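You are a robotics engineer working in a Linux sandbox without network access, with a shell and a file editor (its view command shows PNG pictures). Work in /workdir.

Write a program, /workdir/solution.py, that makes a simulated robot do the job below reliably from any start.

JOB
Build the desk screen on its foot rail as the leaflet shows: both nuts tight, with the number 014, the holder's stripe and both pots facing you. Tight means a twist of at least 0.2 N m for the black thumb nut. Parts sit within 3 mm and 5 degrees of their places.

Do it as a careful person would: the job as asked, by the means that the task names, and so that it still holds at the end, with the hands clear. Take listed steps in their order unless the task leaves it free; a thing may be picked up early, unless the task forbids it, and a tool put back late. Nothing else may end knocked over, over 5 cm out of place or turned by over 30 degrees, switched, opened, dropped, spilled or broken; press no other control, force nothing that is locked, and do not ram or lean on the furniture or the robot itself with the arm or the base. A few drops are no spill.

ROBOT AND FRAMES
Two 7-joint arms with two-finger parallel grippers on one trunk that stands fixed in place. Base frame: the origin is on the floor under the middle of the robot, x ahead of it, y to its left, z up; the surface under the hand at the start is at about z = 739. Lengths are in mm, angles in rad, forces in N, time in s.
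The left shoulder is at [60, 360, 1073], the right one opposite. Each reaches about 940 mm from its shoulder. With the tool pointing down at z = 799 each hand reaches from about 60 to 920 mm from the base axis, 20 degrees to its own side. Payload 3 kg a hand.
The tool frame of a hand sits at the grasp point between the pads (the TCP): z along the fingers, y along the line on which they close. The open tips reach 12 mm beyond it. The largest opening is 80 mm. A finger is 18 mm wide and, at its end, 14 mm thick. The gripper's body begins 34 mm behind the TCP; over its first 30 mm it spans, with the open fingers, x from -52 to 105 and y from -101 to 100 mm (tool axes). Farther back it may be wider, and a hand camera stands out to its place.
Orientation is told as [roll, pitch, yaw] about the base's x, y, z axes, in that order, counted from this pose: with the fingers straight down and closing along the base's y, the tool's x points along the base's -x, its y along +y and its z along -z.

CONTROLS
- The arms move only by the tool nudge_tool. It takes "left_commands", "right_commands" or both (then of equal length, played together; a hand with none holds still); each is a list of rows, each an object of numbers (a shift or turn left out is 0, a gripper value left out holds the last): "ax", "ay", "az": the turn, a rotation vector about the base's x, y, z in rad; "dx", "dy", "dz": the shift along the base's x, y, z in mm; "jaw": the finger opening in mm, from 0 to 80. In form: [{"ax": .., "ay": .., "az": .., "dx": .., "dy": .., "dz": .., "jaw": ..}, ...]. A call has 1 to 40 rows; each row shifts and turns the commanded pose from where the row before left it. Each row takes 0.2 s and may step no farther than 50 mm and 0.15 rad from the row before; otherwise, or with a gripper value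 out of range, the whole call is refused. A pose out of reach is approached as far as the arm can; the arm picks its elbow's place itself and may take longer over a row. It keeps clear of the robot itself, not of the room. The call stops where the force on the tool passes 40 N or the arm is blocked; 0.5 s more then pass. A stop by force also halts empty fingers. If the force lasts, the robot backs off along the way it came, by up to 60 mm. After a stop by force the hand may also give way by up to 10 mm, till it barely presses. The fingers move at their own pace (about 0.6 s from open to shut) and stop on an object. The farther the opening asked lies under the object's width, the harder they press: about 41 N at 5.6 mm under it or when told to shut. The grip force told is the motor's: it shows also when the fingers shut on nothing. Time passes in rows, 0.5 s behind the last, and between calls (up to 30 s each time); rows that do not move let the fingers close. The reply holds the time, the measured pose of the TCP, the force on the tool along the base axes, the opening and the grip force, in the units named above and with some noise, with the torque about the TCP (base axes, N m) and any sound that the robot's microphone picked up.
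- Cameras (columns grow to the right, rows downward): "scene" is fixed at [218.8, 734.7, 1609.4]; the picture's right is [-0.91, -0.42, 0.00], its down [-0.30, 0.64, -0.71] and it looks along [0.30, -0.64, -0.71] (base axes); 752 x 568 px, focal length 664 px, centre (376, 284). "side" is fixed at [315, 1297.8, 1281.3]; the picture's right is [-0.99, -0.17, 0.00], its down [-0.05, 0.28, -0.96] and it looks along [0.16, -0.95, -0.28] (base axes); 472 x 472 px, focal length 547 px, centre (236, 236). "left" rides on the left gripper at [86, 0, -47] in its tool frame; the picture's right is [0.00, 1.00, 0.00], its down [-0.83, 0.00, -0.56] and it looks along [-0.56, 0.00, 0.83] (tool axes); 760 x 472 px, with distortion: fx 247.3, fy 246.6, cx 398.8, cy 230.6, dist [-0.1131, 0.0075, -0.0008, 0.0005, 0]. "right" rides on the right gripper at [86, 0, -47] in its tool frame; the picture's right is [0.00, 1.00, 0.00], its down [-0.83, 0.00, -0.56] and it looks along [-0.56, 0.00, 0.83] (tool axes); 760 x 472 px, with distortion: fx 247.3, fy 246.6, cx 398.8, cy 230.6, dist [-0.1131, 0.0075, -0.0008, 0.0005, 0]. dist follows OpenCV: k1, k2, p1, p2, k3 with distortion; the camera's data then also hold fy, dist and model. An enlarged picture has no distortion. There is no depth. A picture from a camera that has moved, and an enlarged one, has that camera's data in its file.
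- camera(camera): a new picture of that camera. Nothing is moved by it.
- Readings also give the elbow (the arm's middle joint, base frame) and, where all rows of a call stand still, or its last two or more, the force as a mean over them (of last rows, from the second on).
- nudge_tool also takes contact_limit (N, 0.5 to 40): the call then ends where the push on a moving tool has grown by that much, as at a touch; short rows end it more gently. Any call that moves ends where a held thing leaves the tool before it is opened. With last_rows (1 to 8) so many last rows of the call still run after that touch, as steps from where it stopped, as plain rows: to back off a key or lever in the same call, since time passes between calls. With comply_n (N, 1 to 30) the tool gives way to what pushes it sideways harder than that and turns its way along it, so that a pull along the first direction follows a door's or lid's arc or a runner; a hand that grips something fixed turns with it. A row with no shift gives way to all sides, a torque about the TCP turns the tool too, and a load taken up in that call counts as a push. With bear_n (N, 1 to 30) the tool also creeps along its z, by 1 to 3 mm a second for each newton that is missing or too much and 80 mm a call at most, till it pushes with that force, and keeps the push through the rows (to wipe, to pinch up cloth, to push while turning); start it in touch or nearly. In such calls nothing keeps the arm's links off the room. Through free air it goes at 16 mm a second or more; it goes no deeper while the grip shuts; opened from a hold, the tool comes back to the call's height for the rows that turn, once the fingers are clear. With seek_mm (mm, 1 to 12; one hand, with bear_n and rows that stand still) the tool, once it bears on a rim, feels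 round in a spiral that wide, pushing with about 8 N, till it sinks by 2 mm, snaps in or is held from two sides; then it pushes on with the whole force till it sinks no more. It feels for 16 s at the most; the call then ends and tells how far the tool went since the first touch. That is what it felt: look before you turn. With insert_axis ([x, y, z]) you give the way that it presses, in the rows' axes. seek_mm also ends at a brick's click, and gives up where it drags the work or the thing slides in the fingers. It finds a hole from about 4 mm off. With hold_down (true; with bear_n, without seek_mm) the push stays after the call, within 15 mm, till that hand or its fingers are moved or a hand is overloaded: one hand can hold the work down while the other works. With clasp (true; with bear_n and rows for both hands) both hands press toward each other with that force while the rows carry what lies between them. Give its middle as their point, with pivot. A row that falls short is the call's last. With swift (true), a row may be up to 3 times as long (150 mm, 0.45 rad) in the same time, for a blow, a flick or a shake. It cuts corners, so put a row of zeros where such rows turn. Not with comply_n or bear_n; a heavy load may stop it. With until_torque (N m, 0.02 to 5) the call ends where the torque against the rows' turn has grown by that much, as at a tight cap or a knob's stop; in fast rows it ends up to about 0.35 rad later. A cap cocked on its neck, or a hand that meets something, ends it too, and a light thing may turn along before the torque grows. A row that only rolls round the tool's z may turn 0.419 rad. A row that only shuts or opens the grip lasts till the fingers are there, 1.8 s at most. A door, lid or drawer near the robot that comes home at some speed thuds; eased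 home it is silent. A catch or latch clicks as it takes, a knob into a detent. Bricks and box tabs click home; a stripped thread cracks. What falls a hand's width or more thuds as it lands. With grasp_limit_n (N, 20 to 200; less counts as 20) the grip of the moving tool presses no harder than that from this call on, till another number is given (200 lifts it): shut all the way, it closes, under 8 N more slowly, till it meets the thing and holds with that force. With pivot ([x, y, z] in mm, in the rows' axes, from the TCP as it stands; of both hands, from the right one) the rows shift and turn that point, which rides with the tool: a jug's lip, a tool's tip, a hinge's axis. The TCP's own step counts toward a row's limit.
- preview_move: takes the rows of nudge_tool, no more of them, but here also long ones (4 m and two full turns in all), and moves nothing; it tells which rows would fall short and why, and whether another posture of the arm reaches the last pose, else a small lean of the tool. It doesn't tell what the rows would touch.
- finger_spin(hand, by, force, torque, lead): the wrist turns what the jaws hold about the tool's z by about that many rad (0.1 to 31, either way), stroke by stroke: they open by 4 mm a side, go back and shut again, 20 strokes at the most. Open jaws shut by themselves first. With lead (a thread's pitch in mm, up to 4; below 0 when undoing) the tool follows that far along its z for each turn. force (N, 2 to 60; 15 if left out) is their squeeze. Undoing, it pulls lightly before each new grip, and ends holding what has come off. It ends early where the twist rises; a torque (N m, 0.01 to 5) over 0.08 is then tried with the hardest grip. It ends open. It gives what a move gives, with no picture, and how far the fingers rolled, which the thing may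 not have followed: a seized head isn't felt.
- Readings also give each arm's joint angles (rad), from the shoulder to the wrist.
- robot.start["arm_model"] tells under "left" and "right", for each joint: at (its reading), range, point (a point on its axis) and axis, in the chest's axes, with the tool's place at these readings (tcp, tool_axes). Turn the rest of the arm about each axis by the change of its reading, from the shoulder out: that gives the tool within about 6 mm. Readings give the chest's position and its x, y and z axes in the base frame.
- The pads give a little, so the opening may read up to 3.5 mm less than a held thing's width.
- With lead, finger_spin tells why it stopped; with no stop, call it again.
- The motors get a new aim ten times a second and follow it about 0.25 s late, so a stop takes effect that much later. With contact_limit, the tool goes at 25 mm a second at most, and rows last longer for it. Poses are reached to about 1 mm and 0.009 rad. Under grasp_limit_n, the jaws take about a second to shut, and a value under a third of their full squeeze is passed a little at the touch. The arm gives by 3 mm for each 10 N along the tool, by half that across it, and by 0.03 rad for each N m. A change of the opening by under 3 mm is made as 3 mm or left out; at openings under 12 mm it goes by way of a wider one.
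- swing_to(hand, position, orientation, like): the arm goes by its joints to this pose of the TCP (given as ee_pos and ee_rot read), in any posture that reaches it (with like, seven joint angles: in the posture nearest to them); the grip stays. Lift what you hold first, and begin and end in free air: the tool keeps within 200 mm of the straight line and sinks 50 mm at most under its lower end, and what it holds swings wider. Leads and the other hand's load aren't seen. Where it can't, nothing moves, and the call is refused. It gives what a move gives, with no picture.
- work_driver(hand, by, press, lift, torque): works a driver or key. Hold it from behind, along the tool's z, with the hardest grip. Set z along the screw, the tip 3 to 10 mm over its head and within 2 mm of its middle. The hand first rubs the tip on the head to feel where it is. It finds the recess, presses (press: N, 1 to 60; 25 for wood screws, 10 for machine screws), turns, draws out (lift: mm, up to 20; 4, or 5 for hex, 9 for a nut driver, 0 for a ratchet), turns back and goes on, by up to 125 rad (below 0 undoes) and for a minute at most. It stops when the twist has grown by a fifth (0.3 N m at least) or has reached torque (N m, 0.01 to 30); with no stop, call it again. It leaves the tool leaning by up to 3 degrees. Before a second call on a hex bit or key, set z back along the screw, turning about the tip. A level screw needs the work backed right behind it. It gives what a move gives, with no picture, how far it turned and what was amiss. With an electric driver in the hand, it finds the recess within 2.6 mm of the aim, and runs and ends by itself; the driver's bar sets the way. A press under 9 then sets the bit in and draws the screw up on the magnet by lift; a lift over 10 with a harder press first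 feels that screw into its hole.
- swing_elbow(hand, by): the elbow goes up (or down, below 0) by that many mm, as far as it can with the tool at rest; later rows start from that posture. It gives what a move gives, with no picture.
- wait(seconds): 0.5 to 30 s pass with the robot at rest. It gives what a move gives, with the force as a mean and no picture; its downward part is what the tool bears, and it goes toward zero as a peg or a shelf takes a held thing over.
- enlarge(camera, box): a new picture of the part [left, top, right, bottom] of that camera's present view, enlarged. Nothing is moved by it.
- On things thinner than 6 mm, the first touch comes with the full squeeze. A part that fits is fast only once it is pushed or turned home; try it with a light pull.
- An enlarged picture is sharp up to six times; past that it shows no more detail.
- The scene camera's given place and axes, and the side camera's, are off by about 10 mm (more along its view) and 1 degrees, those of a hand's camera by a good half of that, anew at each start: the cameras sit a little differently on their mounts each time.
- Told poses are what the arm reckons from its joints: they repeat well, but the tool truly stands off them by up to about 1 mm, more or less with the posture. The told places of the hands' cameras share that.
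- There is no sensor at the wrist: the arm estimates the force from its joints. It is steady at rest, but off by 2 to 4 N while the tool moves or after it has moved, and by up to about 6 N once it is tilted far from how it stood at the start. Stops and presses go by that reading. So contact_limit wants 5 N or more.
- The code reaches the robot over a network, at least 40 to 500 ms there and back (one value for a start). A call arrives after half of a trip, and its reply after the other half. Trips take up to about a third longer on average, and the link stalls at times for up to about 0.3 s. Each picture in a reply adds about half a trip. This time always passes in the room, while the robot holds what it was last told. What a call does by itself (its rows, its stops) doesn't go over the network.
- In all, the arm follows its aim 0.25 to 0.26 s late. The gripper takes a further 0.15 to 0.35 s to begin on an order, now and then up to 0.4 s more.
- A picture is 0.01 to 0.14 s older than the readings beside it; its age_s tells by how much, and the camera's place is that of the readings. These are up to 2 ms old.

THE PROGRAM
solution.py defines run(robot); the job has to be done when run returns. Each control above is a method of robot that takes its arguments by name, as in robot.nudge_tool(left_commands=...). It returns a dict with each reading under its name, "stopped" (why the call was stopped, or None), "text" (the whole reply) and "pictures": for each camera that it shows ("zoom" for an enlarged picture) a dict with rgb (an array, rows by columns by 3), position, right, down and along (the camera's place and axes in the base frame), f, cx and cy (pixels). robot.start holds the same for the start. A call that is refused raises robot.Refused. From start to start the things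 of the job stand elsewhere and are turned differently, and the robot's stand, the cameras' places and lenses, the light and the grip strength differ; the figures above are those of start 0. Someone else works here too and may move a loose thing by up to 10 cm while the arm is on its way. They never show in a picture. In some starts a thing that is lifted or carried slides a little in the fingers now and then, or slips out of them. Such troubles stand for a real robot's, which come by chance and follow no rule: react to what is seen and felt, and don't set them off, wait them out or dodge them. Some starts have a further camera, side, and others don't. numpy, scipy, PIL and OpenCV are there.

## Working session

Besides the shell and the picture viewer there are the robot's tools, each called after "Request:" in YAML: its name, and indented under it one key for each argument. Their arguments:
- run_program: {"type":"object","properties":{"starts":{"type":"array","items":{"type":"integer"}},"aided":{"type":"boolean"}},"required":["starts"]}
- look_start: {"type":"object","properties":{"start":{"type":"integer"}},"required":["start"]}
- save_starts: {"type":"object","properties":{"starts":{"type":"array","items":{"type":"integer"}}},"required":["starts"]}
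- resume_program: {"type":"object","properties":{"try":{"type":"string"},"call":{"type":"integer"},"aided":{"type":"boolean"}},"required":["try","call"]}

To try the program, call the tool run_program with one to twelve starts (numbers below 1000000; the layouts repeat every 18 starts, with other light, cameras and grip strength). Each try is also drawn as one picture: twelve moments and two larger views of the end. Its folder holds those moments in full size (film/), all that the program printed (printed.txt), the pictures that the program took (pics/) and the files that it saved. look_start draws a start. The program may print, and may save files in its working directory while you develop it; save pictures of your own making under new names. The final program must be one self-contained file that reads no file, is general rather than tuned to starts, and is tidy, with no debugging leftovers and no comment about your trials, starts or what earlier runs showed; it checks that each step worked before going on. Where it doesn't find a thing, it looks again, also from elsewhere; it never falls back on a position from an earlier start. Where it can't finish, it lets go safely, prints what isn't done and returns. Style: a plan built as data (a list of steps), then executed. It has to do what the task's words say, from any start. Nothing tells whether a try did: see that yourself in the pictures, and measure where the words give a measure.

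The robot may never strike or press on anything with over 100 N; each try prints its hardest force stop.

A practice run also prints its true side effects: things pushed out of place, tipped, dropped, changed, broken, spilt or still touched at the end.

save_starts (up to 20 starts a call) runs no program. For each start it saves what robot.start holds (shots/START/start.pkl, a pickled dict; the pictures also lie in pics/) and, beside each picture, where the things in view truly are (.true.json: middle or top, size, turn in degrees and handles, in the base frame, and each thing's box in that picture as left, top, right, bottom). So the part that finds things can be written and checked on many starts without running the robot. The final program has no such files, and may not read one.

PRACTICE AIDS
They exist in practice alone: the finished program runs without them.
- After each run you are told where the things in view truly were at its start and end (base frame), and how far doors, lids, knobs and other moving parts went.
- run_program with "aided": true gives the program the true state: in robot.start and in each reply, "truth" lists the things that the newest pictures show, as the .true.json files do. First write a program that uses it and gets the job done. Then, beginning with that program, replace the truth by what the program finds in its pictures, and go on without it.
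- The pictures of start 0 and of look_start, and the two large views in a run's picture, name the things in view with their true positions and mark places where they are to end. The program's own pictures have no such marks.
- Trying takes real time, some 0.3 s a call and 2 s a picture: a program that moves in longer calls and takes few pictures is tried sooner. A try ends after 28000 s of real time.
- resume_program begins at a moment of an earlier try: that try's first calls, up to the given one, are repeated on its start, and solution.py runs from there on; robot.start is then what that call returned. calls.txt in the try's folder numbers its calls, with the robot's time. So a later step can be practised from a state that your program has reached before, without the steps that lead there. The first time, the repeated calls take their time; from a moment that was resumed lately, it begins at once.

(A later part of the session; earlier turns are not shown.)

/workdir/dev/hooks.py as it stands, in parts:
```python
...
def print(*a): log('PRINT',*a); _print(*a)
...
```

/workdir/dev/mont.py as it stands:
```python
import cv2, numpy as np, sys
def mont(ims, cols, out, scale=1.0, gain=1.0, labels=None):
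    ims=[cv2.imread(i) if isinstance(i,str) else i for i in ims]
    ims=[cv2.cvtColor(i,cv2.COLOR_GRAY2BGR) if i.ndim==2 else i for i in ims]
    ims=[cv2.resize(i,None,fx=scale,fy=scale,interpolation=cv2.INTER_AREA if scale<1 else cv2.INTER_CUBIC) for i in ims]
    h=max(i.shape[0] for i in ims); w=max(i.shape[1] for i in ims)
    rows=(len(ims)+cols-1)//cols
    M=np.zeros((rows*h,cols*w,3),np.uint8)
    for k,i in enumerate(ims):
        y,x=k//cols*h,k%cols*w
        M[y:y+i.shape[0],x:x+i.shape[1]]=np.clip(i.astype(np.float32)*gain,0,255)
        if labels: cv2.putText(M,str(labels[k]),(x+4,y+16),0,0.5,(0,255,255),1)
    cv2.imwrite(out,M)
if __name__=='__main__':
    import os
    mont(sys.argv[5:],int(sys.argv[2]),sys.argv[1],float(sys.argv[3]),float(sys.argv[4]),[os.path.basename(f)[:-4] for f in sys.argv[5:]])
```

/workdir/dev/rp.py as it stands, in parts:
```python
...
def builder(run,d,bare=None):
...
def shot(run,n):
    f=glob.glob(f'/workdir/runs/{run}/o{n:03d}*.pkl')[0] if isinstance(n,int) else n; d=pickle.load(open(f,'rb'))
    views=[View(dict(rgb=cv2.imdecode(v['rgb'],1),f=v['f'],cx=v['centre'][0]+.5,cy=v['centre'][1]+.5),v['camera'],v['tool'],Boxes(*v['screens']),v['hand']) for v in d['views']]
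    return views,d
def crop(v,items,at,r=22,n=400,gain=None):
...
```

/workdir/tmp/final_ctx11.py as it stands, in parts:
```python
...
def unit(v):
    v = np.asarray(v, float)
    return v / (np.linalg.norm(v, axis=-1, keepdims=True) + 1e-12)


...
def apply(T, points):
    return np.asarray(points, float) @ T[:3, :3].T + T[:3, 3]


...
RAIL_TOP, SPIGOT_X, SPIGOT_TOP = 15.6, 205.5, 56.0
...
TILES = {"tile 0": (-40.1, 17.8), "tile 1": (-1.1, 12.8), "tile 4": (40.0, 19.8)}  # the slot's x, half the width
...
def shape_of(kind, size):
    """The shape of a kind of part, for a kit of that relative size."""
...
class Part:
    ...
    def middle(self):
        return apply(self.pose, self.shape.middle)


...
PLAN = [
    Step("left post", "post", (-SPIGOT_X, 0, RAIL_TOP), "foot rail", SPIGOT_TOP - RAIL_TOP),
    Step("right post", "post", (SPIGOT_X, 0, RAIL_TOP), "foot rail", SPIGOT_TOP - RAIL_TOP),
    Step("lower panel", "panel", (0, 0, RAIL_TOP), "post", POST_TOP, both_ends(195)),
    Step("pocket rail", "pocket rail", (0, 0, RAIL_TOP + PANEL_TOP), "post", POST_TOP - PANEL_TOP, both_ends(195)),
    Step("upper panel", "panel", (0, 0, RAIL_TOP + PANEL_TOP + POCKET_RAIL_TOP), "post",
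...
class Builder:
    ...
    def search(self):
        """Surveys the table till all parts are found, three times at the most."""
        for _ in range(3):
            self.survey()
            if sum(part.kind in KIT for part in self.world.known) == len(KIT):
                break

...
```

Request:
run_program:
  starts: [125,126,127,128,129,130,131,132,133,134,135,136]

```text
start 125: the program ran to its end; ended at 2333 s after 1046 calls; force stops 0; side effects: none; picture: runs/039_start125/film.png
truly, at the start (base frame, mm): grooved post middle [706.0, -221.0, 859.0], turned -57.0 degrees; grooved post middle [388.0, -232.0, 859.0], turned -20.0 degrees; cloth panel middle [722.0, 354.0, 794.0], turned -26.0 degrees; cloth panel middle [693.0, 295.0, 794.0], turned -26.0 degrees; pocket rail middle [569.0, 62.0, 756.0], turned -111.0 degrees; green pen cup middle [505.0, -432.0, 777.0], turned -62.0 degrees; orange clip caddy middle [387.0, -334.0, 760.0], turned -81.0 degrees; top rail middle [471.0, 8.0, 748.0], turned -106.0 degrees; blue number holder middle [395.0, -4.0, 759.0], turned -110.0 degrees; figure zero tile middle [449.0, 178.0, 770.0], turned -103.0 degrees; figure one tile middle [436.0, 122.0, 770.0], turned -103.0 degrees; figure four tile middle [462.0, 237.0, 770.0], turned -103.0 degrees; black thumb nut middle [443.0, -254.0, 749.0], turned 134.0 degrees; black thumb nut middle [594.0, -152.0, 749.0], turned 111.0 degrees; post board middle [610.0, -390.0, 756.0], turned -104.0 degrees; tile stand middle [449.0, 178.0, 749.0], turned -103.0 degrees
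truly, at the end (base frame, mm): grooved post middle [607.0, -217.0, 874.0], turned -107.0 degrees; grooved post middle [701.0, 158.0, 874.0], turned -107.0 degrees; cloth panel middle [654.0, -30.0, 802.0], turned -104.0 degrees; cloth panel middle [654.0, -29.0, 920.0], turned -104.0 degrees; pocket rail middle [649.0, -28.0, 861.0], turned -104.0 degrees; green pen cup middle [600.0, -113.0, 834.0], turned -104.0 degrees; orange clip caddy middle [644.0, 70.0, 852.0], turned -104.0 degrees; top rail middle [653.0, -29.0, 972.0], turned -104.0 degrees; blue number holder middle [654.0, -30.0, 981.0], turned -104.0 degrees; figure zero tile middle [663.0, 7.0, 1007.0], turned -104.0 degrees; figure one tile middle [654.0, -29.0, 1007.0], turned -104.0 degrees; figure four tile middle [644.0, -67.0, 1007.0], turned -104.0 degrees; black thumb nut middle [701.0, 158.0, 986.0], turned 50.0 degrees; black thumb nut middle [607.0, -217.0, 986.0], turned 119.0 degrees
The desk screen is built.

start 126: the program ran to its end; ended at 2615 s after 1453 calls; force stops 0; side effects: none; picture: runs/039_start126/film.png
truly, at the start (base frame, mm): grooved post middle [614.0, -480.0, 871.0], turned 180.0 degrees; grooved post middle [644.0, -410.0, 871.0], turned 63.0 degrees; cloth panel middle [607.0, 304.0, 798.0], turned 0.0 degrees; cloth panel middle [607.0, 229.0, 798.0], turned 0.0 degrees; pocket rail middle [448.0, -55.0, 755.0], turned -101.0 degrees; green pen cup middle [424.0, -415.0, 779.0], turned 70.0 degrees; orange clip caddy middle [717.0, -234.0, 759.0], turned -57.0 degrees; top rail middle [394.0, -66.0, 747.0], turned -101.0 degrees; blue number holder middle [487.0, -142.0, 752.0], turned -76.0 degrees; figure zero tile middle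 [349.0, 71.0, 771.0], turned -104.0 degrees; figure one tile middle [334.0, 9.0, 771.0], turned -104.0 degrees; figure four tile middle [366.0, 138.0, 771.0], turned -104.0 degrees; black thumb nut middle [456.0, -264.0, 748.0], turned -9.0 degrees; black thumb nut middle [606.0, -591.0, 748.0], turned 126.0 degrees; holder rest middle [309.0, -172.0, 761.0], turned -102.0 degrees; panel stand middle [607.0, 266.0, 756.0], turned -90.0 degrees
truly, at the end (base frame, mm): grooved post middle [520.0, -328.0, 888.0], turned -104.0 degrees; grooved post middle [612.0, 97.0, 888.0], turned -105.0 degrees; cloth panel middle [566.0, -115.0, 807.0], turned -102.0 degrees; cloth panel middle [566.0, -115.0, 939.0], turned -102.0 degrees; pocket rail middle [560.0, -114.0, 873.0], turned -102.0 degrees; green pen cup middle [509.0, -212.0, 843.0], turned -102.0 degrees; orange clip caddy middle [551.0, -4.0, 863.0], turned -102.0 degrees; top rail middle [565.0, -114.0, 998.0], turned -102.0 degrees; blue number holder middle [566.0, -113.0, 1008.0], turned -103.0 degrees; figure zero tile middle [575.0, -72.0, 1037.0], turned -102.0 degrees; figure one tile middle [566.0, -112.0, 1037.0], turned -103.0 degrees; figure four tile middle [556.0, -155.0, 1037.0], turned -102.0 degrees; black thumb nut middle [520.0, -328.0, 1014.0], turned 101.0 degrees; black thumb nut middle [612.0, 97.0, 1014.0], turned 85.0 degrees
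holder: the holder isn't where it was
tile 4: the tile 4 has slipped out of the fingers
cup: the right hand finds no free way
The desk screen is built.

start 127: the program ran to its end; ended at 1854 s after 991 calls; force stops 0; side effects: none; picture: runs/039_start127/film.png
truly, at the start (base frame, mm): grooved post middle [591.0, -45.0, 868.0], turned -119.0 degrees; grooved post middle [750.0, -389.0, 881.0], turned 3.0 degrees; cloth panel middle [687.0, 422.0, 799.0], turned 3.0 degrees; cloth panel middle [690.0, 351.0, 799.0], turned 3.0 degrees; pocket rail middle [540.0, 20.0, 758.0], turned -100.0 degrees; green pen cup middle [354.0, -418.0, 781.0], turned -63.0 degrees; orange clip caddy middle [522.0, -466.0, 762.0], turned 128.0 degrees; top rail middle [491.0, 59.0, 750.0], turned -96.0 degrees; blue number holder middle [598.0, 58.0, 756.0], turned -94.0 degrees; figure zero tile middle [431.0, 194.0, 773.0], turned -104.0 degrees; figure one tile middle [417.0, 135.0, 773.0], turned -104.0 degrees; figure four tile middle [447.0, 258.0, 773.0], turned -104.0 degrees; black thumb nut middle [483.0, -224.0, 751.0], turned 74.0 degrees; black thumb nut middle [360.0, -253.0, 751.0], turned 64.0 degrees; panel stand middle [688.0, 386.0, 759.0], turned -87.0 degrees; tile stand middle [431.0, 194.0, 750.0], turned -104.0 degrees
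truly, at the end (base frame, mm): grooved post middle [693.0, 205.0, 885.0], turned -102.0 degrees; grooved post middle [624.0, -205.0, 885.0], turned 77.0 degrees; cloth panel middle [658.0, 0.0, 807.0], turned -99.0 degrees; cloth panel middle [658.0, 0.0, 934.0], turned -99.0 degrees; pocket rail middle [653.0, 1.0, 871.0], turned -99.0 degrees; green pen cup middle [608.0, -94.0, 842.0], turned -99.0 degrees; orange clip caddy middle [640.0, 106.0, 861.0], turned -99.0 degrees; top rail middle [658.0, 1.0, 990.0], turned -99.0 degrees; blue number holder middle [658.0, 0.0, 1000.0], turned -99.0 degrees; figure zero tile middle [665.0, 40.0, 1028.0], turned -99.0 degrees; figure one tile middle [659.0, 1.0, 1028.0], turned -99.0 degrees; figure four tile middle [652.0, -40.0, 1028.0], turned -100.0 degrees; black thumb nut middle [693.0, 205.0, 1005.0], turned -93.0 degrees; black thumb nut middle [624.0, -205.0, 1005.0], turned -56.0 degrees
The desk screen is built.

start 128: the program ran to its end; ended at 1898 s after 1033 calls; force stops 0; side effects: none; picture: runs/039_start128/film.png
truly, at the start (base frame, mm): grooved post middle [568.0, -117.0, 854.0], turned -146.0 degrees; grooved post middle [614.0, -224.0, 751.0], turned -66.0 degrees; cloth panel middle [513.0, 416.0, 791.0], turned 28.0 degrees; cloth panel middle [544.0, 359.0, 791.0], turned 28.0 degrees; pocket rail middle [498.0, 16.0, 753.0], turned -80.0 degrees; green pen cup middle [708.0, -36.0, 774.0], turned 167.0 degrees; orange clip caddy middle [622.0, -397.0, 757.0], turned 65.0 degrees; top rail middle [442.0, 24.0, 746.0], turned -81.0 degrees; blue number holder middle [555.0, 72.0, 751.0], turned -96.0 degrees; figure zero tile middle [351.0, 146.0, 767.0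], turned -72.0 degrees; figure one tile middle [368.0, 93.0, 767.0], turned -72.0 degrees; figure four tile middle [333.0, 203.0, 767.0], turned -72.0 degrees; black thumb nut middle [499.0, -259.0, 747.0], turned -103.0 degrees; black thumb nut middle [507.0, -366.0, 747.0], turned -88.0 degrees; holder rest middle [401.0, -114.0, 758.0], turned -80.0 degrees; panel stand middle [528.0, 387.0, 754.0], turned -62.0 degrees
truly, at the end (base frame, mm): grooved post middle [582.0, 224.0, 869.0], turned -82.0 degrees; grooved post middle [651.0, -149.0, 869.0], turned 99.0 degrees; cloth panel middle [616.0, 37.0, 798.0], turned -79.0 degrees; cloth panel middle [616.0, 38.0, 914.0], turned -79.0 degrees; pocket rail middle [611.0, 37.0, 856.0], turned -79.0 degrees; green pen cup middle [603.0, -58.0, 830.0], turned -79.0 degrees; orange clip caddy middle [567.0, 123.0, 847.0], turned -79.0 degrees; top rail middle [617.0, 38.0, 965.0], turned -80.0 degrees; blue number holder middle [618.0, 39.0, 974.0], turned -80.0 degrees; figure zero tile middle [611.0, 75.0, 999.0], turned -80.0 degrees; figure one tile middle [618.0, 39.0, 999.0], turned -80.0 degrees; figure four tile middle [625.0, 3.0, 999.0], turned -80.0 degrees; black thumb nut middle [582.0, 224.0, 979.0], turned -119.0 degrees; black thumb nut middle [651.0, -149.0, 979.0], turned -35.0 degrees
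The desk screen is built.

start 129: the program ran to its end; ended at 2021 s after 1043 calls; force stops 0; side effects: none; picture: runs/039_start129/film.png
truly, at the start (base frame, mm): grooved post middle [668.0, -6.0, 778.0], turned 10.0 degrees; grooved post middle [744.0, 39.0, 869.0], turned 127.0 degrees; cloth panel middle [534.0, 555.0, 795.0], turned 24.0 degrees; cloth panel middle [564.0, 486.0, 795.0], turned 24.0 degrees; pocket rail middle [564.0, 150.0, 752.0], turned -78.0 degrees; green pen cup middle [608.0, -213.0, 776.0], turned 27.0 degrees; orange clip caddy middle [494.0, -161.0, 756.0], turned 75.0 degrees; top rail middle [493.0, 147.0, 743.0], turned -80.0 degrees; blue number holder middle [637.0, 13.0, 749.0], turned 115.0 degrees; figure zero tile middle [414.0, 233.0, 768.0], turned -81.0 degrees; figure one tile middle [424.0, 169.0, 768.0], turned -81.0 degrees; figure four tile middle [403.0, 302.0, 768.0], turned -81.0 degrees; black thumb nut middle [613.0, -331.0, 744.0], turned 167.0 degrees; black thumb nut middle [641.0, -132.0, 744.0], turned -31.0 degrees; tile stand middle [414.0, 233.0, 744.0], turned -81.0 degrees; panel stand middle [549.0, 520.0, 753.0], turned -66.0 degrees
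truly, at the end (base frame, mm): grooved post middle [713.0, -60.0, 886.0], turned -83.0 degrees; grooved post middle [638.0, 375.0, 886.0], turned 98.0 degrees; cloth panel middle [675.0, 157.0, 804.0], turned -80.0 degrees; cloth panel middle [675.0, 158.0, 939.0], turned -80.0 degrees; pocket rail middle [669.0, 157.0, 871.0], turned -80.0 degrees; green pen cup middle [658.0, 46.0, 841.0], turned -80.0 degrees; orange clip caddy middle [619.0, 258.0, 861.0], turned -80.0 degrees; top rail middle [675.0, 157.0, 998.0], turned -80.0 degrees; blue number holder middle [676.0, 157.0, 1009.0], turned -80.0 degrees; figure zero tile middle [669.0, 199.0, 1038.0], turned -80.0 degrees; figure one tile middle [676.0, 157.0, 1038.0], turned -80.0 degrees; figure four tile middle [684.0, 114.0, 1038.0], turned -80.0 degrees; black thumb nut middle [638.0, 375.0, 1015.0], turned -148.0 degrees; black thumb nut middle [713.0, -60.0, 1015.0], turned -154.0 degrees
The desk screen is built.

start 130: the program ran to its end; ended at 2384 s after 1243 calls; force stops 0; side effects: none; picture: runs/039_start130/film.png
truly, at the start (base frame, mm): grooved post middle [442.0, -432.0, 870.0], turned 161.0 degrees; grooved post middle [587.0, -538.0, 870.0], turned -87.0 degrees; cloth panel middle [612.0, 294.0, 802.0], turned -10.0 degrees; cloth panel middle [600.0, 225.0, 802.0], turned -10.0 degrees; pocket rail middle [515.0, -35.0, 761.0], turned -107.0 degrees; green pen cup middle [316.0, -464.0, 783.0], turned -46.0 degrees; orange clip caddy middle [785.0, -410.0, 765.0], turned -131.0 degrees; top rail middle [397.0, -99.0, 753.0], turned -97.0 degrees; blue number holder middle [325.0, -150.0, 764.0], turned -99.0 degrees; figure zero tile middle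 [357.0, 83.0, 776.0], turned -104.0 degrees; figure one tile middle [342.0, 25.0, 776.0], turned -104.0 degrees; figure four tile middle [372.0, 147.0, 776.0], turned -104.0 degrees; black thumb nut middle [678.0, -340.0, 754.0], turned -63.0 degrees; black thumb nut middle [735.0, -252.0, 754.0], turned -68.0 degrees; post board middle [591.0, -439.0, 761.0], turned -97.0 degrees; tile stand middle [357.0, 83.0, 753.0], turned -104.0 degrees
truly, at the end (base frame, mm): grooved post middle [565.0, -279.0, 886.0], turned -99.0 degrees; grooved post middle [615.0, 128.0, 886.0], turned -100.0 degrees; cloth panel middle [590.0, -76.0, 810.0], turned -97.0 degrees; cloth panel middle [590.0, -76.0, 935.0], turned -97.0 degrees; pocket rail middle [584.0, -75.0, 872.0], turned -97.0 degrees; green pen cup middle [544.0, -171.0, 844.0], turned -97.0 degrees; orange clip caddy middle [567.0, 28.0, 863.0], turned -97.0 degrees; top rail middle [590.0, -75.0, 990.0], turned -97.0 degrees; blue number holder middle [590.0, -75.0, 1000.0], turned -97.0 degrees; figure zero tile middle [595.0, -35.0, 1027.0], turned -97.0 degrees; figure one tile middle [591.0, -74.0, 1027.0], turned -98.0 degrees; figure four tile middle [586.0, -114.0, 1027.0], turned -97.0 degrees; black thumb nut middle [615.0, 128.0, 1005.0], turned 175.0 degrees; black thumb nut middle [565.0, -279.0, 1005.0], turned 74.0 degrees
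lower panel: the pocket rail has slipped out of the fingers
The desk screen is built.

start 131: the program ran to its end; ended at 2054 s after 1056 calls; force stops 0; side effects: none; picture: runs/039_start131/film.png
truly, at the start (base frame, mm): grooved post middle [744.0, 19.0, 874.0], turned -26.0 degrees; grooved post middle [480.0, -280.0, 874.0], turned -91.0 degrees; cloth panel middle [526.0, 590.0, 801.0], turned 8.0 degrees; cloth panel middle [537.0, 516.0, 801.0], turned 8.0 degrees; pocket rail middle [467.0, 179.0, 758.0], turned -88.0 degrees; green pen cup middle [547.0, -31.0, 782.0], turned 13.0 degrees; orange clip caddy middle [674.0, -318.0, 762.0], turned -124.0 degrees; top rail middle [407.0, 161.0, 749.0], turned -87.0 degrees; blue number holder middle [608.0, 113.0, 761.0], turned -20.0 degrees; figure zero tile middle [326.0, 260.0, 774.0], turned -84.0 degrees; figure one tile middle [332.0, 197.0, 774.0], turned -84.0 degrees; figure four tile middle [319.0, 329.0, 774.0], turned -84.0 degrees; black thumb nut middle [502.0, -166.0, 750.0], turned 180.0 degrees; black thumb nut middle [377.0, -301.0, 750.0], turned -152.0 degrees; post board middle [688.0, -66.0, 758.0], turned -100.0 degrees; holder rest middle [353.0, 21.0, 750.0], turned -86.0 degrees
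truly, at the end (base frame, mm): grooved post middle [575.0, 363.0, 891.0], turned -89.0 degrees; grooved post middle [602.0, -71.0, 891.0], turned -88.0 degrees; cloth panel middle [588.0, 146.0, 809.0], turned -86.0 degrees; cloth panel middle [588.0, 146.0, 942.0], turned -86.0 degrees; pocket rail middle [582.0, 146.0, 876.0], turned -86.0 degrees; green pen cup middle [559.0, 38.0, 846.0], turned -86.0 degrees; orange clip caddy middle [544.0, 251.0, 866.0], turned -86.0 degrees; top rail middle [588.0, 146.0, 1001.0], turned -86.0 degrees; blue number holder middle [588.0, 147.0, 1011.0], turned -87.0 degrees; figure zero tile middle [585.0, 190.0, 1040.0], turned -87.0 degrees; figure one tile middle [588.0, 148.0, 1041.0], turned -86.0 degrees; figure four tile middle [590.0, 104.0, 1041.0], turned -86.0 degrees; black thumb nut middle [575.0, 363.0, 1017.0], turned 132.0 degrees; black thumb nut middle [602.0, -71.0, 1017.0], turned 138.0 degrees
The desk screen is built.

start 132: the program ran to its end; ended at 2062 s after 1101 calls; force stops 0; side effects: none; picture: runs/039_start132/film.png
truly, at the start (base frame, mm): grooved post middle [352.0, -284.0, 863.0], turned -7.0 degrees; grooved post middle [443.0, -450.0, 863.0], turned 128.0 degrees; cloth panel middle [538.0, 380.0, 798.0], turned -27.0 degrees; cloth panel middle [508.0, 321.0, 798.0], turned -27.0 degrees; pocket rail middle [493.0, -4.0, 760.0], turned 71.0 degrees; green pen cup middle [720.0, -88.0, 781.0], turned 112.0 degrees; orange clip caddy middle [593.0, -140.0, 763.0], turned 158.0 degrees; top rail middle [383.0, -21.0, 752.0], turned -92.0 degrees; blue number holder middle [447.0, -277.0, 758.0], turned -66.0 degrees; figure zero tile middle [321.0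, 87.0, 774.0], turned -88.0 degrees; figure one tile middle [322.0, 30.0, 774.0], turned -88.0 degrees; figure four tile middle [319.0, 149.0, 774.0], turned -88.0 degrees; black thumb nut middle [479.0, -389.0, 753.0], turned -5.0 degrees; black thumb nut middle [378.0, -466.0, 753.0], turned 84.0 degrees; post board middle [567.0, -364.0, 760.0], turned -96.0 degrees; panel stand middle [523.0, 351.0, 761.0], turned -117.0 degrees
truly, at the end (base frame, mm): grooved post middle [538.0, -195.0, 878.0], turned 83.0 degrees; grooved post middle [576.0, 193.0, 878.0], turned -98.0 degrees; cloth panel middle [557.0, -1.0, 806.0], turned -95.0 degrees; cloth panel middle [557.0, -1.0, 925.0], turned -95.0 degrees; pocket rail middle [552.0, 0.0, 865.0], turned -95.0 degrees; green pen cup middle [516.0, -92.0, 838.0], turned -95.0 degrees; orange clip caddy middle [533.0, 98.0, 856.0], turned -95.0 degrees; top rail middle [556.0, -1.0, 977.0], turned -96.0 degrees; blue number holder middle [557.0, 0.0, 986.0], turned -96.0 degrees; figure zero tile middle [561.0, 38.0, 1012.0], turned -96.0 degrees; figure one tile middle [557.0, 1.0, 1012.0], turned -96.0 degrees; figure four tile middle [554.0, -38.0, 1012.0], turned -96.0 degrees; black thumb nut middle [576.0, 193.0, 991.0], turned 96.0 degrees; black thumb nut middle [538.0, -195.0, 991.0], turned -103.0 degrees
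left post: the fingers have missed the post
left post: the post isn't under the hand
The desk screen is built.

start 133: the program ran to its end; ended at 2271 s after 1166 calls; force stops 0; side effects: none; picture: runs/039_start133/film.png
truly, at the start (base frame, mm): grooved post middle [668.0, -155.0, 865.0], turned 157.0 degrees; grooved post middle [469.0, -454.0, 865.0], turned 123.0 degrees; cloth panel middle [440.0, 449.0, 792.0], turned 14.0 degrees; cloth panel middle [458.0, 377.0, 792.0], turned 14.0 degrees; pocket rail middle [471.0, 62.0, 749.0], turned -77.0 degrees; green pen cup middle [671.0, -42.0, 773.0], turned 46.0 degrees; orange clip caddy middle [808.0, -96.0, 754.0], turned -142.0 degrees; top rail middle [395.0, -14.0, 741.0], turned -80.0 degrees; blue number holder middle [364.0, -183.0, 753.0], turned -83.0 degrees; figure zero tile middle [306.0, 93.0, 765.0], turned -84.0 degrees; figure one tile middle [313.0, 29.0, 765.0], turned -84.0 degrees; figure four tile middle [298.0, 161.0, 765.0], turned -84.0 degrees; black thumb nut middle [521.0, -180.0, 742.0], turned 79.0 degrees; black thumb nut middle [642.0, -459.0, 742.0], turned 162.0 degrees; post board middle [690.0, -319.0, 749.0], turned -79.0 degrees; desk screen leaflet middle [784.0, 419.0, 866.0], turned -81.0 degrees
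truly, at the end (base frame, mm): grooved post middle [619.0, -187.0, 882.0], turned -81.0 degrees; grooved post middle [538.0, 240.0, 882.0], turned 98.0 degrees; cloth panel middle [578.0, 26.0, 933.0], turned -79.0 degrees; cloth panel middle [578.0, 26.0, 801.0], turned -79.0 degrees; pocket rail middle [572.0, 25.0, 867.0], turned -79.0 degrees; green pen cup middle [563.0, -84.0, 837.0], turned -79.0 degrees; orange clip caddy middle [522.0, 123.0, 857.0], turned -79.0 degrees; top rail middle [578.0, 27.0, 992.0], turned -79.0 degrees; blue number holder middle [578.0, 27.0, 1002.0], turned -79.0 degrees; figure zero tile middle [570.0, 69.0, 1031.0], turned -80.0 degrees; figure one tile middle [578.0, 28.0, 1031.0], turned -79.0 degrees; figure four tile middle [586.0, -15.0, 1031.0], turned -79.0 degrees; black thumb nut middle [619.0, -187.0, 1008.0], turned 77.0 degrees; black thumb nut middle [538.0, 239.0, 1008.0], turned 114.0 degrees
lower panel: the caddy isn't under the hand
The desk screen is built.

start 134: the program ran to its end; ended at 2205 s after 1122 calls; force stops 0; side effects: none; picture: runs/039_start134/film.png
truly, at the start (base frame, mm): grooved post middle [528.0, -131.0, 871.0], turned 175.0 degrees; grooved post middle [610.0, -329.0, 871.0], turned 56.0 degrees; cloth panel middle [659.0, 442.0, 803.0], turned 2.0 degrees; cloth panel middle [661.0, 372.0, 803.0], turned 2.0 degrees; pocket rail middle [762.0, -15.0, 763.0], turned -111.0 degrees; green pen cup middle [813.0, -312.0, 786.0], turned 111.0 degrees; orange clip caddy middle [579.0, -21.0, 767.0], turned -105.0 degrees; top rail middle [513.0, 81.0, 755.0], turned -96.0 degrees; blue number holder middle [652.0, 130.0, 762.0], turned -106.0 degrees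; figure zero tile middle [475.0, 232.0, 778.0], turned -94.0 degrees; figure one tile middle [471.0, 173.0, 778.0], turned -94.0 degrees; figure four tile middle [479.0, 296.0, 778.0], turned -94.0 degrees; black thumb nut middle [530.0, -304.0, 756.0], turned 163.0 degrees; black thumb nut middle [440.0, -152.0, 756.0], turned -156.0 degrees; tile stand middle [475.0, 232.0, 756.0], turned -94.0 degrees; panel stand middle [660.0, 407.0, 764.0], turned -88.0 degrees
truly, at the end (base frame, mm): grooved post middle [714.0, 263.0, 887.0], turned 81.0 degrees; grooved post middle [670.0, -141.0, 887.0], turned 82.0 degrees; cloth panel middle [692.0, 61.0, 811.0], turned -96.0 degrees; cloth panel middle [692.0, 61.0, 935.0], turned -96.0 degrees; pocket rail middle [687.0, 62.0, 873.0], turned -96.0 degrees; green pen cup middle [648.0, -33.0, 845.0], turned -96.0 degrees; orange clip caddy middle [668.0, 164.0, 864.0], turned -96.0 degrees; top rail middle [693.0, 62.0, 990.0], turned -96.0 degrees; blue number holder middle [693.0, 61.0, 999.0], turned -96.0 degrees; figure zero tile middle [697.0, 100.0, 1027.0], turned -96.0 degrees; figure one tile middle [693.0, 62.0, 1027.0], turned -96.0 degrees; figure four tile middle [689.0, 22.0, 1027.0], turned -96.0 degrees; black thumb nut middle [670.0, -141.0, 1005.0], turned 53.0 degrees; black thumb nut middle [714.0, 263.0, 1005.0], turned 81.0 degrees
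upper panel: the panel has slipped out of the fingers
The desk screen is built.

start 135: the program ran to its end; ended at 2336 s after 1036 calls; force stops 0; side effects: none; picture: runs/039_start135/film.png
truly, at the start (base frame, mm): grooved post middle [564.0, -303.0, 870.0], turned -89.0 degrees; grooved post middle [685.0, -196.0, 870.0], turned -24.0 degrees; cloth panel middle [515.0, 560.0, 802.0], turned 20.0 degrees; cloth panel middle [539.0, 495.0, 802.0], turned 20.0 degrees; pocket rail middle [579.0, 2.0, 762.0], turned 98.0 degrees; green pen cup middle [721.0, 116.0, 784.0], turned 96.0 degrees; orange clip caddy middle [860.0, -287.0, 766.0], turned 155.0 degrees; top rail middle [483.0, 166.0, 754.0], turned -82.0 degrees; blue number holder middle [423.0, 45.0, 765.0], turned -90.0 degrees; figure zero tile middle [370.0, 291.0, 777.0], turned -67.0 degrees; figure one tile middle [393.0, 236.0, 777.0], turned -67.0 degrees; figure four tile middle [345.0, 351.0, 777.0], turned -67.0 degrees; black thumb nut middle [654.0, -269.0, 755.0], turned -80.0 degrees; black thumb nut middle [444.0, -82.0, 755.0], turned 75.0 degrees; tile stand middle [370.0, 291.0, 754.0], turned -67.0 degrees; post board middle [739.0, -160.0, 762.0], turned -79.0 degrees
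truly, at the end (base frame, mm): grooved post middle [587.0, 384.0, 886.0], turned -82.0 degrees; grooved post middle [665.0, -15.0, 886.0], turned 98.0 degrees; cloth panel middle [626.0, 185.0, 810.0], turned -79.0 degrees; cloth panel middle [625.0, 185.0, 934.0], turned -79.0 degrees; pocket rail middle [620.0, 183.0, 872.0], turned -79.0 degrees; green pen cup middle [612.0, 80.0, 844.0], turned -79.0 degrees; orange clip caddy middle [572.0, 275.0, 862.0], turned -79.0 degrees; top rail middle [626.0, 185.0, 988.0], turned -79.0 degrees; blue number holder middle [626.0, 185.0, 998.0], turned -79.0 degrees; figure zero tile middle [618.0, 223.0, 1025.0], turned -79.0 degrees; figure one tile middle [626.0, 186.0, 1025.0], turned -79.0 degrees; figure four tile middle [635.0, 146.0, 1025.0], turned -79.0 degrees; black thumb nut middle [665.0, -15.0, 1003.0], turned -151.0 degrees; black thumb nut middle [587.0, 384.0, 1003.0], turned -41.0 degrees
The desk screen is built.

start 136: the program ran to its end; ended at 2656 s after 1314 calls; force stops 0; side effects: none; picture: runs/039_start136/film.png
truly, at the start (base frame, mm): grooved post middle [516.0, -326.0, 867.0], turned -53.0 degrees; grooved post middle [644.0, -564.0, 757.0], turned -1.0 degrees; cloth panel middle [640.0, 466.0, 799.0], turned -13.0 degrees; cloth panel middle [625.0, 399.0, 799.0], turned -13.0 degrees; pocket rail middle [747.0, 33.0, 760.0], turned -76.0 degrees; green pen cup middle [557.0, -247.0, 782.0], turned 119.0 degrees; orange clip caddy middle [902.0, -117.0, 764.0], turned 69.0 degrees; top rail middle [551.0, 75.0, 752.0], turned -101.0 degrees; blue number holder middle [440.0, -190.0, 763.0], turned 96.0 degrees; figure zero tile middle [451.0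, 132.0, 774.0], turned -87.0 degrees; figure one tile middle [454.0, 73.0, 774.0], turned -87.0 degrees; figure four tile middle [449.0, 196.0, 774.0], turned -87.0 degrees; black thumb nut middle [747.0, -217.0, 753.0], turned 77.0 degrees; black thumb nut middle [517.0, -405.0, 753.0], turned 38.0 degrees; tile stand middle [451.0, 132.0, 752.0], turned -87.0 degrees; holder rest middle [457.0, -134.0, 753.0], turned -98.0 degrees
truly, at the end (base frame, mm): grooved post middle [670.0, 239.0, 882.0], turned -95.0 degrees; grooved post middle [656.0, -163.0, 882.0], turned 86.0 degrees; cloth panel middle [662.0, 38.0, 930.0], turned -92.0 degrees; cloth panel middle [663.0, 38.0, 807.0], turned -92.0 degrees; pocket rail middle [657.0, 38.0, 869.0], turned -92.0 degrees; green pen cup middle [626.0, -59.0, 841.0], turned -92.0 degrees; orange clip caddy middle [631.0, 137.0, 859.0], turned -92.0 degrees; top rail middle [662.0, 39.0, 984.0], turned 88.0 degrees; blue number holder middle [662.0, 40.0, 993.0], turned -92.0 degrees; figure zero tile middle [664.0, 79.0, 1020.0], turned -92.0 degrees; figure one tile middle [662.0, 41.0, 1020.0], turned -92.0 degrees; figure four tile middle [660.0, 1.0, 1020.0], turned -92.0 degrees; black thumb nut middle [670.0, 239.0, 999.0], turned -90.0 degrees; black thumb nut middle [656.0, -163.0, 999.0], turned 82.0 degrees
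tile 0: the tile 0 has slipped out of the fingers
cup: the right arm stopped: stopped in row 1 (right hand): the held thing left the tool; the commanded pose is now the measured one
cup: the cup has slipped out of the fingers
The desk screen is built.
```

```bash
cd /workdir; md5sum solution.py tmp/final_ctx11.py; ls runs/039_start125 runs/039_start125/film; python3 -c "
import cv2;print(cv2.imread('runs/039_start125/film.png').shape)"; for s in $(seq 125 136); do echo -n "$s: "; grep -c finger_spin runs/039_start$s/calls.txt; done | tr '\n' ' '; grep finger_spin runs/039_start125/calls.txt | head -20
```

```text
6bc73b11a53b5d5134de5bcb07c4bc85  solution.py
6bc73b11a53b5d5134de5bcb07c4bc85  tmp/final_ctx11.py
runs/039_start125:
calls.txt
film
film.png
pics
printed.txt
solution.py

runs/039_start125/film:
00_0s.png
01_77s.png
02_128s.png
03_199s.png
04_310s.png
05_481s.png
06_771s.png
07_950s.png
08_1231s.png
09_1622s.png
10_1992s.png
11_2333s.png
(1000, 1280, 3)
125: 10 126: 10 127: 8 128: 10 129: 8 130: 10 131: 10 132: 10 133: 10 134: 10 135: 9 136: 8 504 969.8 s finger_spin
507 1039.5 s finger_spin
510 1107.7 s finger_spin
513 1159.5 s finger_spin
519 1181.3 s finger_spin
565 1270.0 s finger_spin
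568 1335.9 s finger_spin
571 1402.5 s finger_spin
574 1463.2 s finger_spin
580 1484.9 s finger_spin
```

View /workdir/runs/039_start136/film.png

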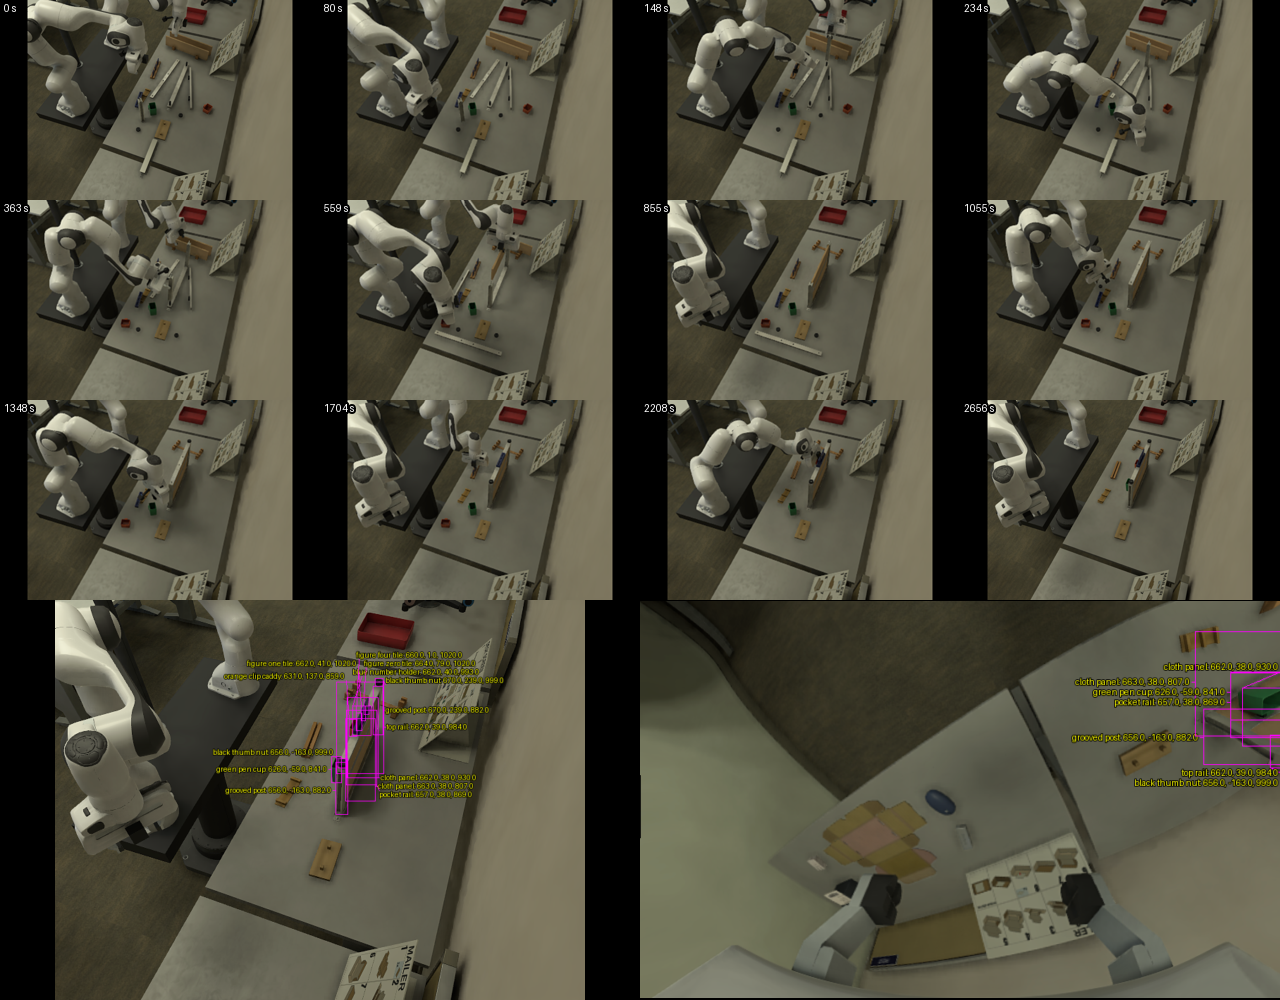

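```bash
cd /workdir/dev; cat > endcheck.py <<'P'
from lib import *
# post post panel panel pocket cup caddy top holder t0 t1 t4 nut nut : x y z yaw
E={125:"607 -217 874 -107 701 158 874 -107 654 -30 802 -104 654 -29 920 -104 649 -28 861 -104 600 -113 834 -104 644 70 852 -104 653 -29 972 -104 654 -30 981 -104 663 7 1007 -104 654 -29 1007 -104 644 -67 1007 -104 701 158 986 0 607 -217 986 0",
126:"520 -328 888 -104 612 97 888 -105 566 -115 807 -102 566 -115 939 -102 560 -114 873 -102 509 -212 843 -102 551 -4 863 -102 565 -114 998 -102 566 -113 1008 -103 575 -72 1037 -102 566 -112 1037 -103 556 -155 1037 -102 520 -328 1014 0 612 97 1014 0",
127:"693 205 885 -102 624 -205 885 77 658 0 807 -99 658 0 934 -99 653 1 871 -99 608 -94 842 -99 640 106 861 -99 658 1 990 -99 658 0 1000 -99 665 40 1028 -99 659 1 1028 -99 652 -40 1028 -100 693 205 1005 0 624 -205 1005 0",
128:"582 224 869 -82 651 -149 869 99 616 37 798 -79 616 38 914 -79 611 37 856 -79 603 -58 830 -79 567 123 847 -79 617 38 965 -80 618 39 974 -80 611 75 999 -80 618 39 999 -80 625 3 999 -80 582 224 979 0 651 -149 979 0",
129:"713 -60 886 -83 638 375 886 98 675 157 804 -80 675 158 939 -80 669 157 871 -80 658 46 841 -80 619 258 861 -80 675 157 998 -80 676 157 1009 -80 669 199 1038 -80 676 157 1038 -80 684 114 1038 -80 638 375 1015 0 713 -60 1015 0",
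130:"565 -279 886 -99 615 128 886 -100 590 -76 810 -97 590 -76 935 -97 584 -75 872 -97 544 -171 844 -97 567 28 863 -97 590 -75 990 -97 590 -75 1000 -97 595 -35 1027 -97 591 -74 1027 -98 586 -114 1027 -97 615 128 1005 0 565 -279 1005 0",
131:"575 363 891 -89 602 -71 891 -88 588 146 809 -86 588 146 942 -86 582 146 876 -86 559 38 846 -86 544 251 866 -86 588 146 1001 -86 588 147 1011 -87 585 190 1040 -87 588 148 1041 -86 590 104 1041 -86 575 363 1017 0 602 -71 1017 0",
132:"538 -195 878 83 576 193 878 -98 557 -1 806 -95 557 -1 925 -95 552 0 865 -95 516 -92 838 -95 533 98 856 -95 556 -1 977 -96 557 0 986 -96 561 38 1012 -96 557 1 1012 -96 554 -38 1012 -96 576 193 991 0 538 -195 991 0",
133:"619 -187 882 -81 538 240 882 98 578 26 933 -79 578 26 801 -79 572 25 867 -79 563 -84 837 -79 522 123 857 -79 578 27 992 -79 578 27 1002 -79 570 69 1031 -80 578 28 1031 -79 586 -15 1031 -79 619 -187 1008 0 538 239 1008 0",
134:"714 263 887 81 670 -141 887 82 692 61 811 -96 692 61 935 -96 687 62 873 -96 648 -33 845 -96 668 164 864 -96 693 62 990 -96 693 61 999 -96 697 100 1027 -96 693 62 1027 -96 689 22 1027 -96 670 -141 1005 0 714 263 1005 0",
135:"587 384 886 -82 665 -15 886 98 626 185 810 -79 625 185 934 -79 620 183 872 -79 612 80 844 -79 572 275 862 -79 626 185 988 -79 626 185 998 -79 618 223 1025 -79 626 186 1025 -79 635 146 1025 -79 665 -15 1003 0 587 384 1003 0",
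136:"670 239 882 -95 656 -163 882 86 662 38 930 -92 663 38 807 -92 657 38 869 -92 626 -59 841 -92 631 137 859 -92 662 39 984 88 662 40 993 -92 664 79 1020 -92 662 41 1020 -92 660 1 1020 -92 670 239 999 0 656 -163 999 0"}
K=['post','post','panel','panel','pocket rail','cup','caddy','top rail','holder','tile 0','tile 1','tile 4','nut','nut']; D={}
print(TILES.keys(),[v[0] for v in TILES.values()])
for s,t in E.items():
    a=np.array(t.split(),float).reshape(-1,4); l,r=sorted(a[:2,:3],key=lambda p:-p[1]); size=np.linalg.norm(r-l)/2/SPIGOT_X
    x=unit(r-l); R=np.column_stack([x,np.cross(Z,x),Z]); yaw=np.degrees(np.arctan2(x[1],x[0]))
    o=(l+r)/2-Z*(RAIL_TOP*size+shape_of('post',size).hull.middle[0][2]); worst=[]
    for k,row in zip(K,a):
        p=R.T@(row[:3]-o); d=min((p-(np.array(st.place)*size+shape_of(k,size).hull.middle[0]) for st in PLAN if st.kind==k),key=np.linalg.norm)
        per=180 if k in('post','panel','top rail') else 360; dy=0 if k=='nut' else (row[3]-yaw+per/2)%per-per/2
        worst.append((np.linalg.norm(d),abs(dy),k)); D.setdefault(k,[]).append(d)
    print(s,'worst %.1f mm (%s)'%max(worst)[::2],'worst turn %.1f deg (%s)'%max(worst,key=lambda w:w[1])[1:])
for k,d in D.items(): print('%-12s'%k,'mean',np.mean(d,0),'min',np.min(d,0),'max',np.max(d,0))
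P
python3 endcheck.py; cd ..; python3 dev/mont.py tmp/v.jpg 4 0.42 1.4 $(for s in $(seq 125 136); do ls runs/039_start$s/pics/*_zoom.png | sort -t/ -k4 -n | tail -8 | head -1; done)
```

```text
dict_keys(['tile 0', 'tile 1', 'tile 4']) [-40.1, -1.1, 40.0]
125 worst 2.6 mm (cup) worst turn 2.9 deg (post)
126 worst 3.4 mm (cup) worst turn 2.8 deg (post)
127 worst 3.0 mm (cup) worst turn 3.4 deg (post)
128 worst 3.1 mm (cup) worst turn 2.5 deg (post)
129 worst 2.8 mm (cup) worst turn 2.8 deg (post)
130 worst 2.5 mm (cup) worst turn 3.0 deg (post)
131 worst 2.9 mm (cup) worst turn 2.6 deg (post)
132 worst 2.7 mm (cup) worst turn 2.4 deg (post)
133 worst 3.1 mm (cup) worst turn 2.7 deg (post)
134 worst 2.9 mm (cup) worst turn 2.8 deg (post)
135 worst 2.8 mm (cup) worst turn 3.1 deg (post)
136 worst 2.8 mm (tile 4) worst turn 3.0 deg (post)
post         mean [0. 0. 0.] min [-0. -0. -0.] max [0. 0. 0.]
panel        mean [-0.02 -0.29 -0.17] min [-0.68 -1.   -1.17] max [0.5  0.12 0.71]
pocket rail  mean [-0.16 -0.31 -0.17] min [-0.61 -0.8  -0.41] max [0.32 0.41 0.51]
cup          mean [-0.18  1.74 -2.13] min [-1.03  1.24 -2.49] max [ 0.76  2.37 -1.66]
caddy        mean [-0.33 -0.17 -1.84] min [-1.55 -0.59 -2.53] max [ 0.62  0.23 -1.35]
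top rail     mean [-0.5  -0.42 -1.27] min [-1.25 -1.29 -2.16] max [ 0.41  0.89 -0.88]
holder       mean [-0.68  0.02 -1.13] min [-2.44 -1.07 -1.56] max [ 0.58  1.75 -0.3 ]
tile 0       mean [-0.61  0.01 -0.69] min [-1.99 -0.76 -1.27] max [ 1.07  1.41 -0.21]
tile 1       mean [-0.43  0.14 -0.6 ] min [-2.26 -1.1  -1.27] max [ 1.76  1.75 -0.02]
tile 4       mean [-0.46  0.18 -0.6 ] min [-2.07 -1.71 -1.27] max [ 1.35  2.08 -0.02]
nut          mean [ 0.04 -0.01 -1.14] min [-0.   -0.19 -2.  ] max [ 0.98  0.   -0.2 ]
```

View /workdir/tmp/v.jpg

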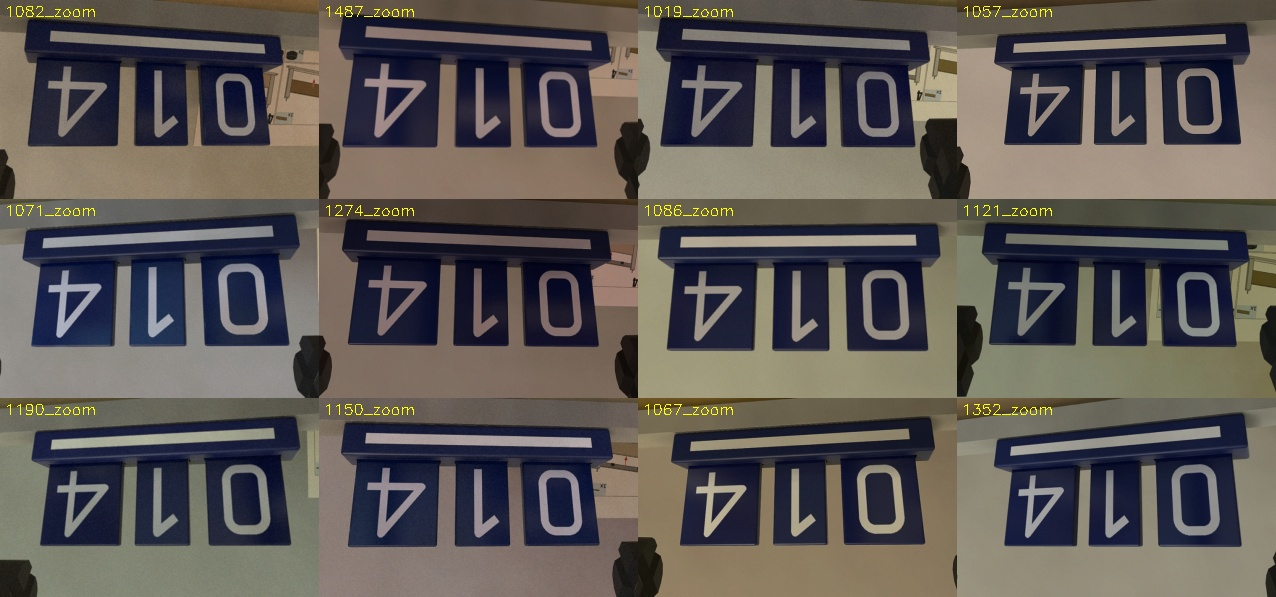

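```bash
cd /workdir; python3 - <<'P'
import json,glob,re,collections,numpy as np
np.set_printoptions(precision=1,suppress=True)
keys=collections.Counter(); names=set()
for f in glob.glob('shots/*/pics/*.true.json')+glob.glob('shots/*/*.true.json'):
    d=json.load(open(f)); L=d if isinstance(d,list) else [x for v in d.values() if isinstance(v,list) for x in v if isinstance(x,dict)]
    for t in L: keys.update(t.keys()); names.add(t.get('name'))
print(list(keys)); print(sorted(map(str,names)))
# how the pots are when pushed down (still held), and after letting go
for kind in ('cup','caddy'):
    held,free=[],[]
    for f in glob.glob('runs/03[5-8]_*/log.txt'):
        last=None
        for l in open(f):
            m=re.search(r'slide_in True \[(.*?)\]',l)
            if m: last=np.array(m[1].split(),float)
            m=re.search(r'confirm %s merit ([\d.]+) \[(.*?)\]'%kind,l)
            if m and last is not None and float(m[1])>.4: held.append(last); free.append(np.array(m[2].split(),float))
            if 'confirm' in l: last=None
    print(kind,len(free),'held',np.mean(held,0),'| free',np.mean(free,0),'sd',np.std(free,0))
P
grep -n "POCKET_TOP\|HOOK" dev/src/25_parts.py; sed -n 54,58p dev/src/25_parts.py
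cd dev; python3 - <<'P'
from rp import *
ims=[]
for r in ('038_start116','038_start123'):
    f=sorted(glob.glob(f'/workdir/runs/{r}/o*_studycup.pkl'))[-1]; views,d=shot(r,f); b=builder(r,d['after']); p=[p for p in b.world.parts if p.kind=='cup'][0]
    ims+=[crop(v,[],apply(p.pose,np.array((0,27,70))*b.world.size),r=26,n=330) for v in views[:2]]
cv2.imwrite('../tmp/v.jpg',np.hstack(ims))
P
```

```text
['name', 'centre', 'size', 'yaw', 'tilt', 'foot_top_z', 'box']
['black thumb nut', 'blue number holder', 'cloth panel', 'desk screen leaflet', 'figure four tile', 'figure one tile', 'figure zero tile', 'green pen cup', 'grooved post', 'holder rest', 'orange clip caddy', 'panel stand', 'pocket rail', 'post board', 'tile stand', 'top rail']
cup 23 held [-0.1  0.6 -0.3  7.4  0.7  0.6] | free [-0.2  1.7 -1.8 73.9  0.6  2.8] sd [0.6 0.5 0.3 7.4 8.8 4.6]
caddy 23 held [-0.1  0.3 -0.1  5.6  1.4 -0.3] | free [-0.4  0.  -1.2 56.5 -0.5  4.8] sd [ 0.7  0.4  0.5 19.2  6.7  6.6]
6:POCKET_X, POCKET_TOP, PEG_X, PEG_LENGTH, HOLDER_TOP, SLOT_FLOOR = 100.2, 22.1, 40.0, 11.0, 16.0, 3.5
9:HOOK = 24.0  # how far a pot's hook reaches down from its rim
35:                            ((-9.7, 26.8, top - HOOK), (9.7, 29.8, top - 4), 0.6, colour)],
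55:                            + [((k * POCKET_X - 13.4, -17.1, 1), (k * POCKET_X + 13.4, -6, POCKET_TOP), 0.5, BLACK)
57:                            cuts=[((k * POCKET_X - 10.4, -14, 4), (k * POCKET_X + 10.4, -9, POCKET_TOP))
        "pocket rail": dict(blocks=[((-195.6, -6, 0), (195.6, 6, POCKET_RAIL_TOP), 1.1, GREY)]
                            + [((k * POCKET_X - 13.4, -17.1, 1), (k * POCKET_X + 13.4, -6, POCKET_TOP), 0.5, BLACK)
                               for k in SIDES],
                            cuts=[((k * POCKET_X - 10.4, -14, 4), (k * POCKET_X + 10.4, -9, POCKET_TOP))
                                  for k in SIDES]),
```

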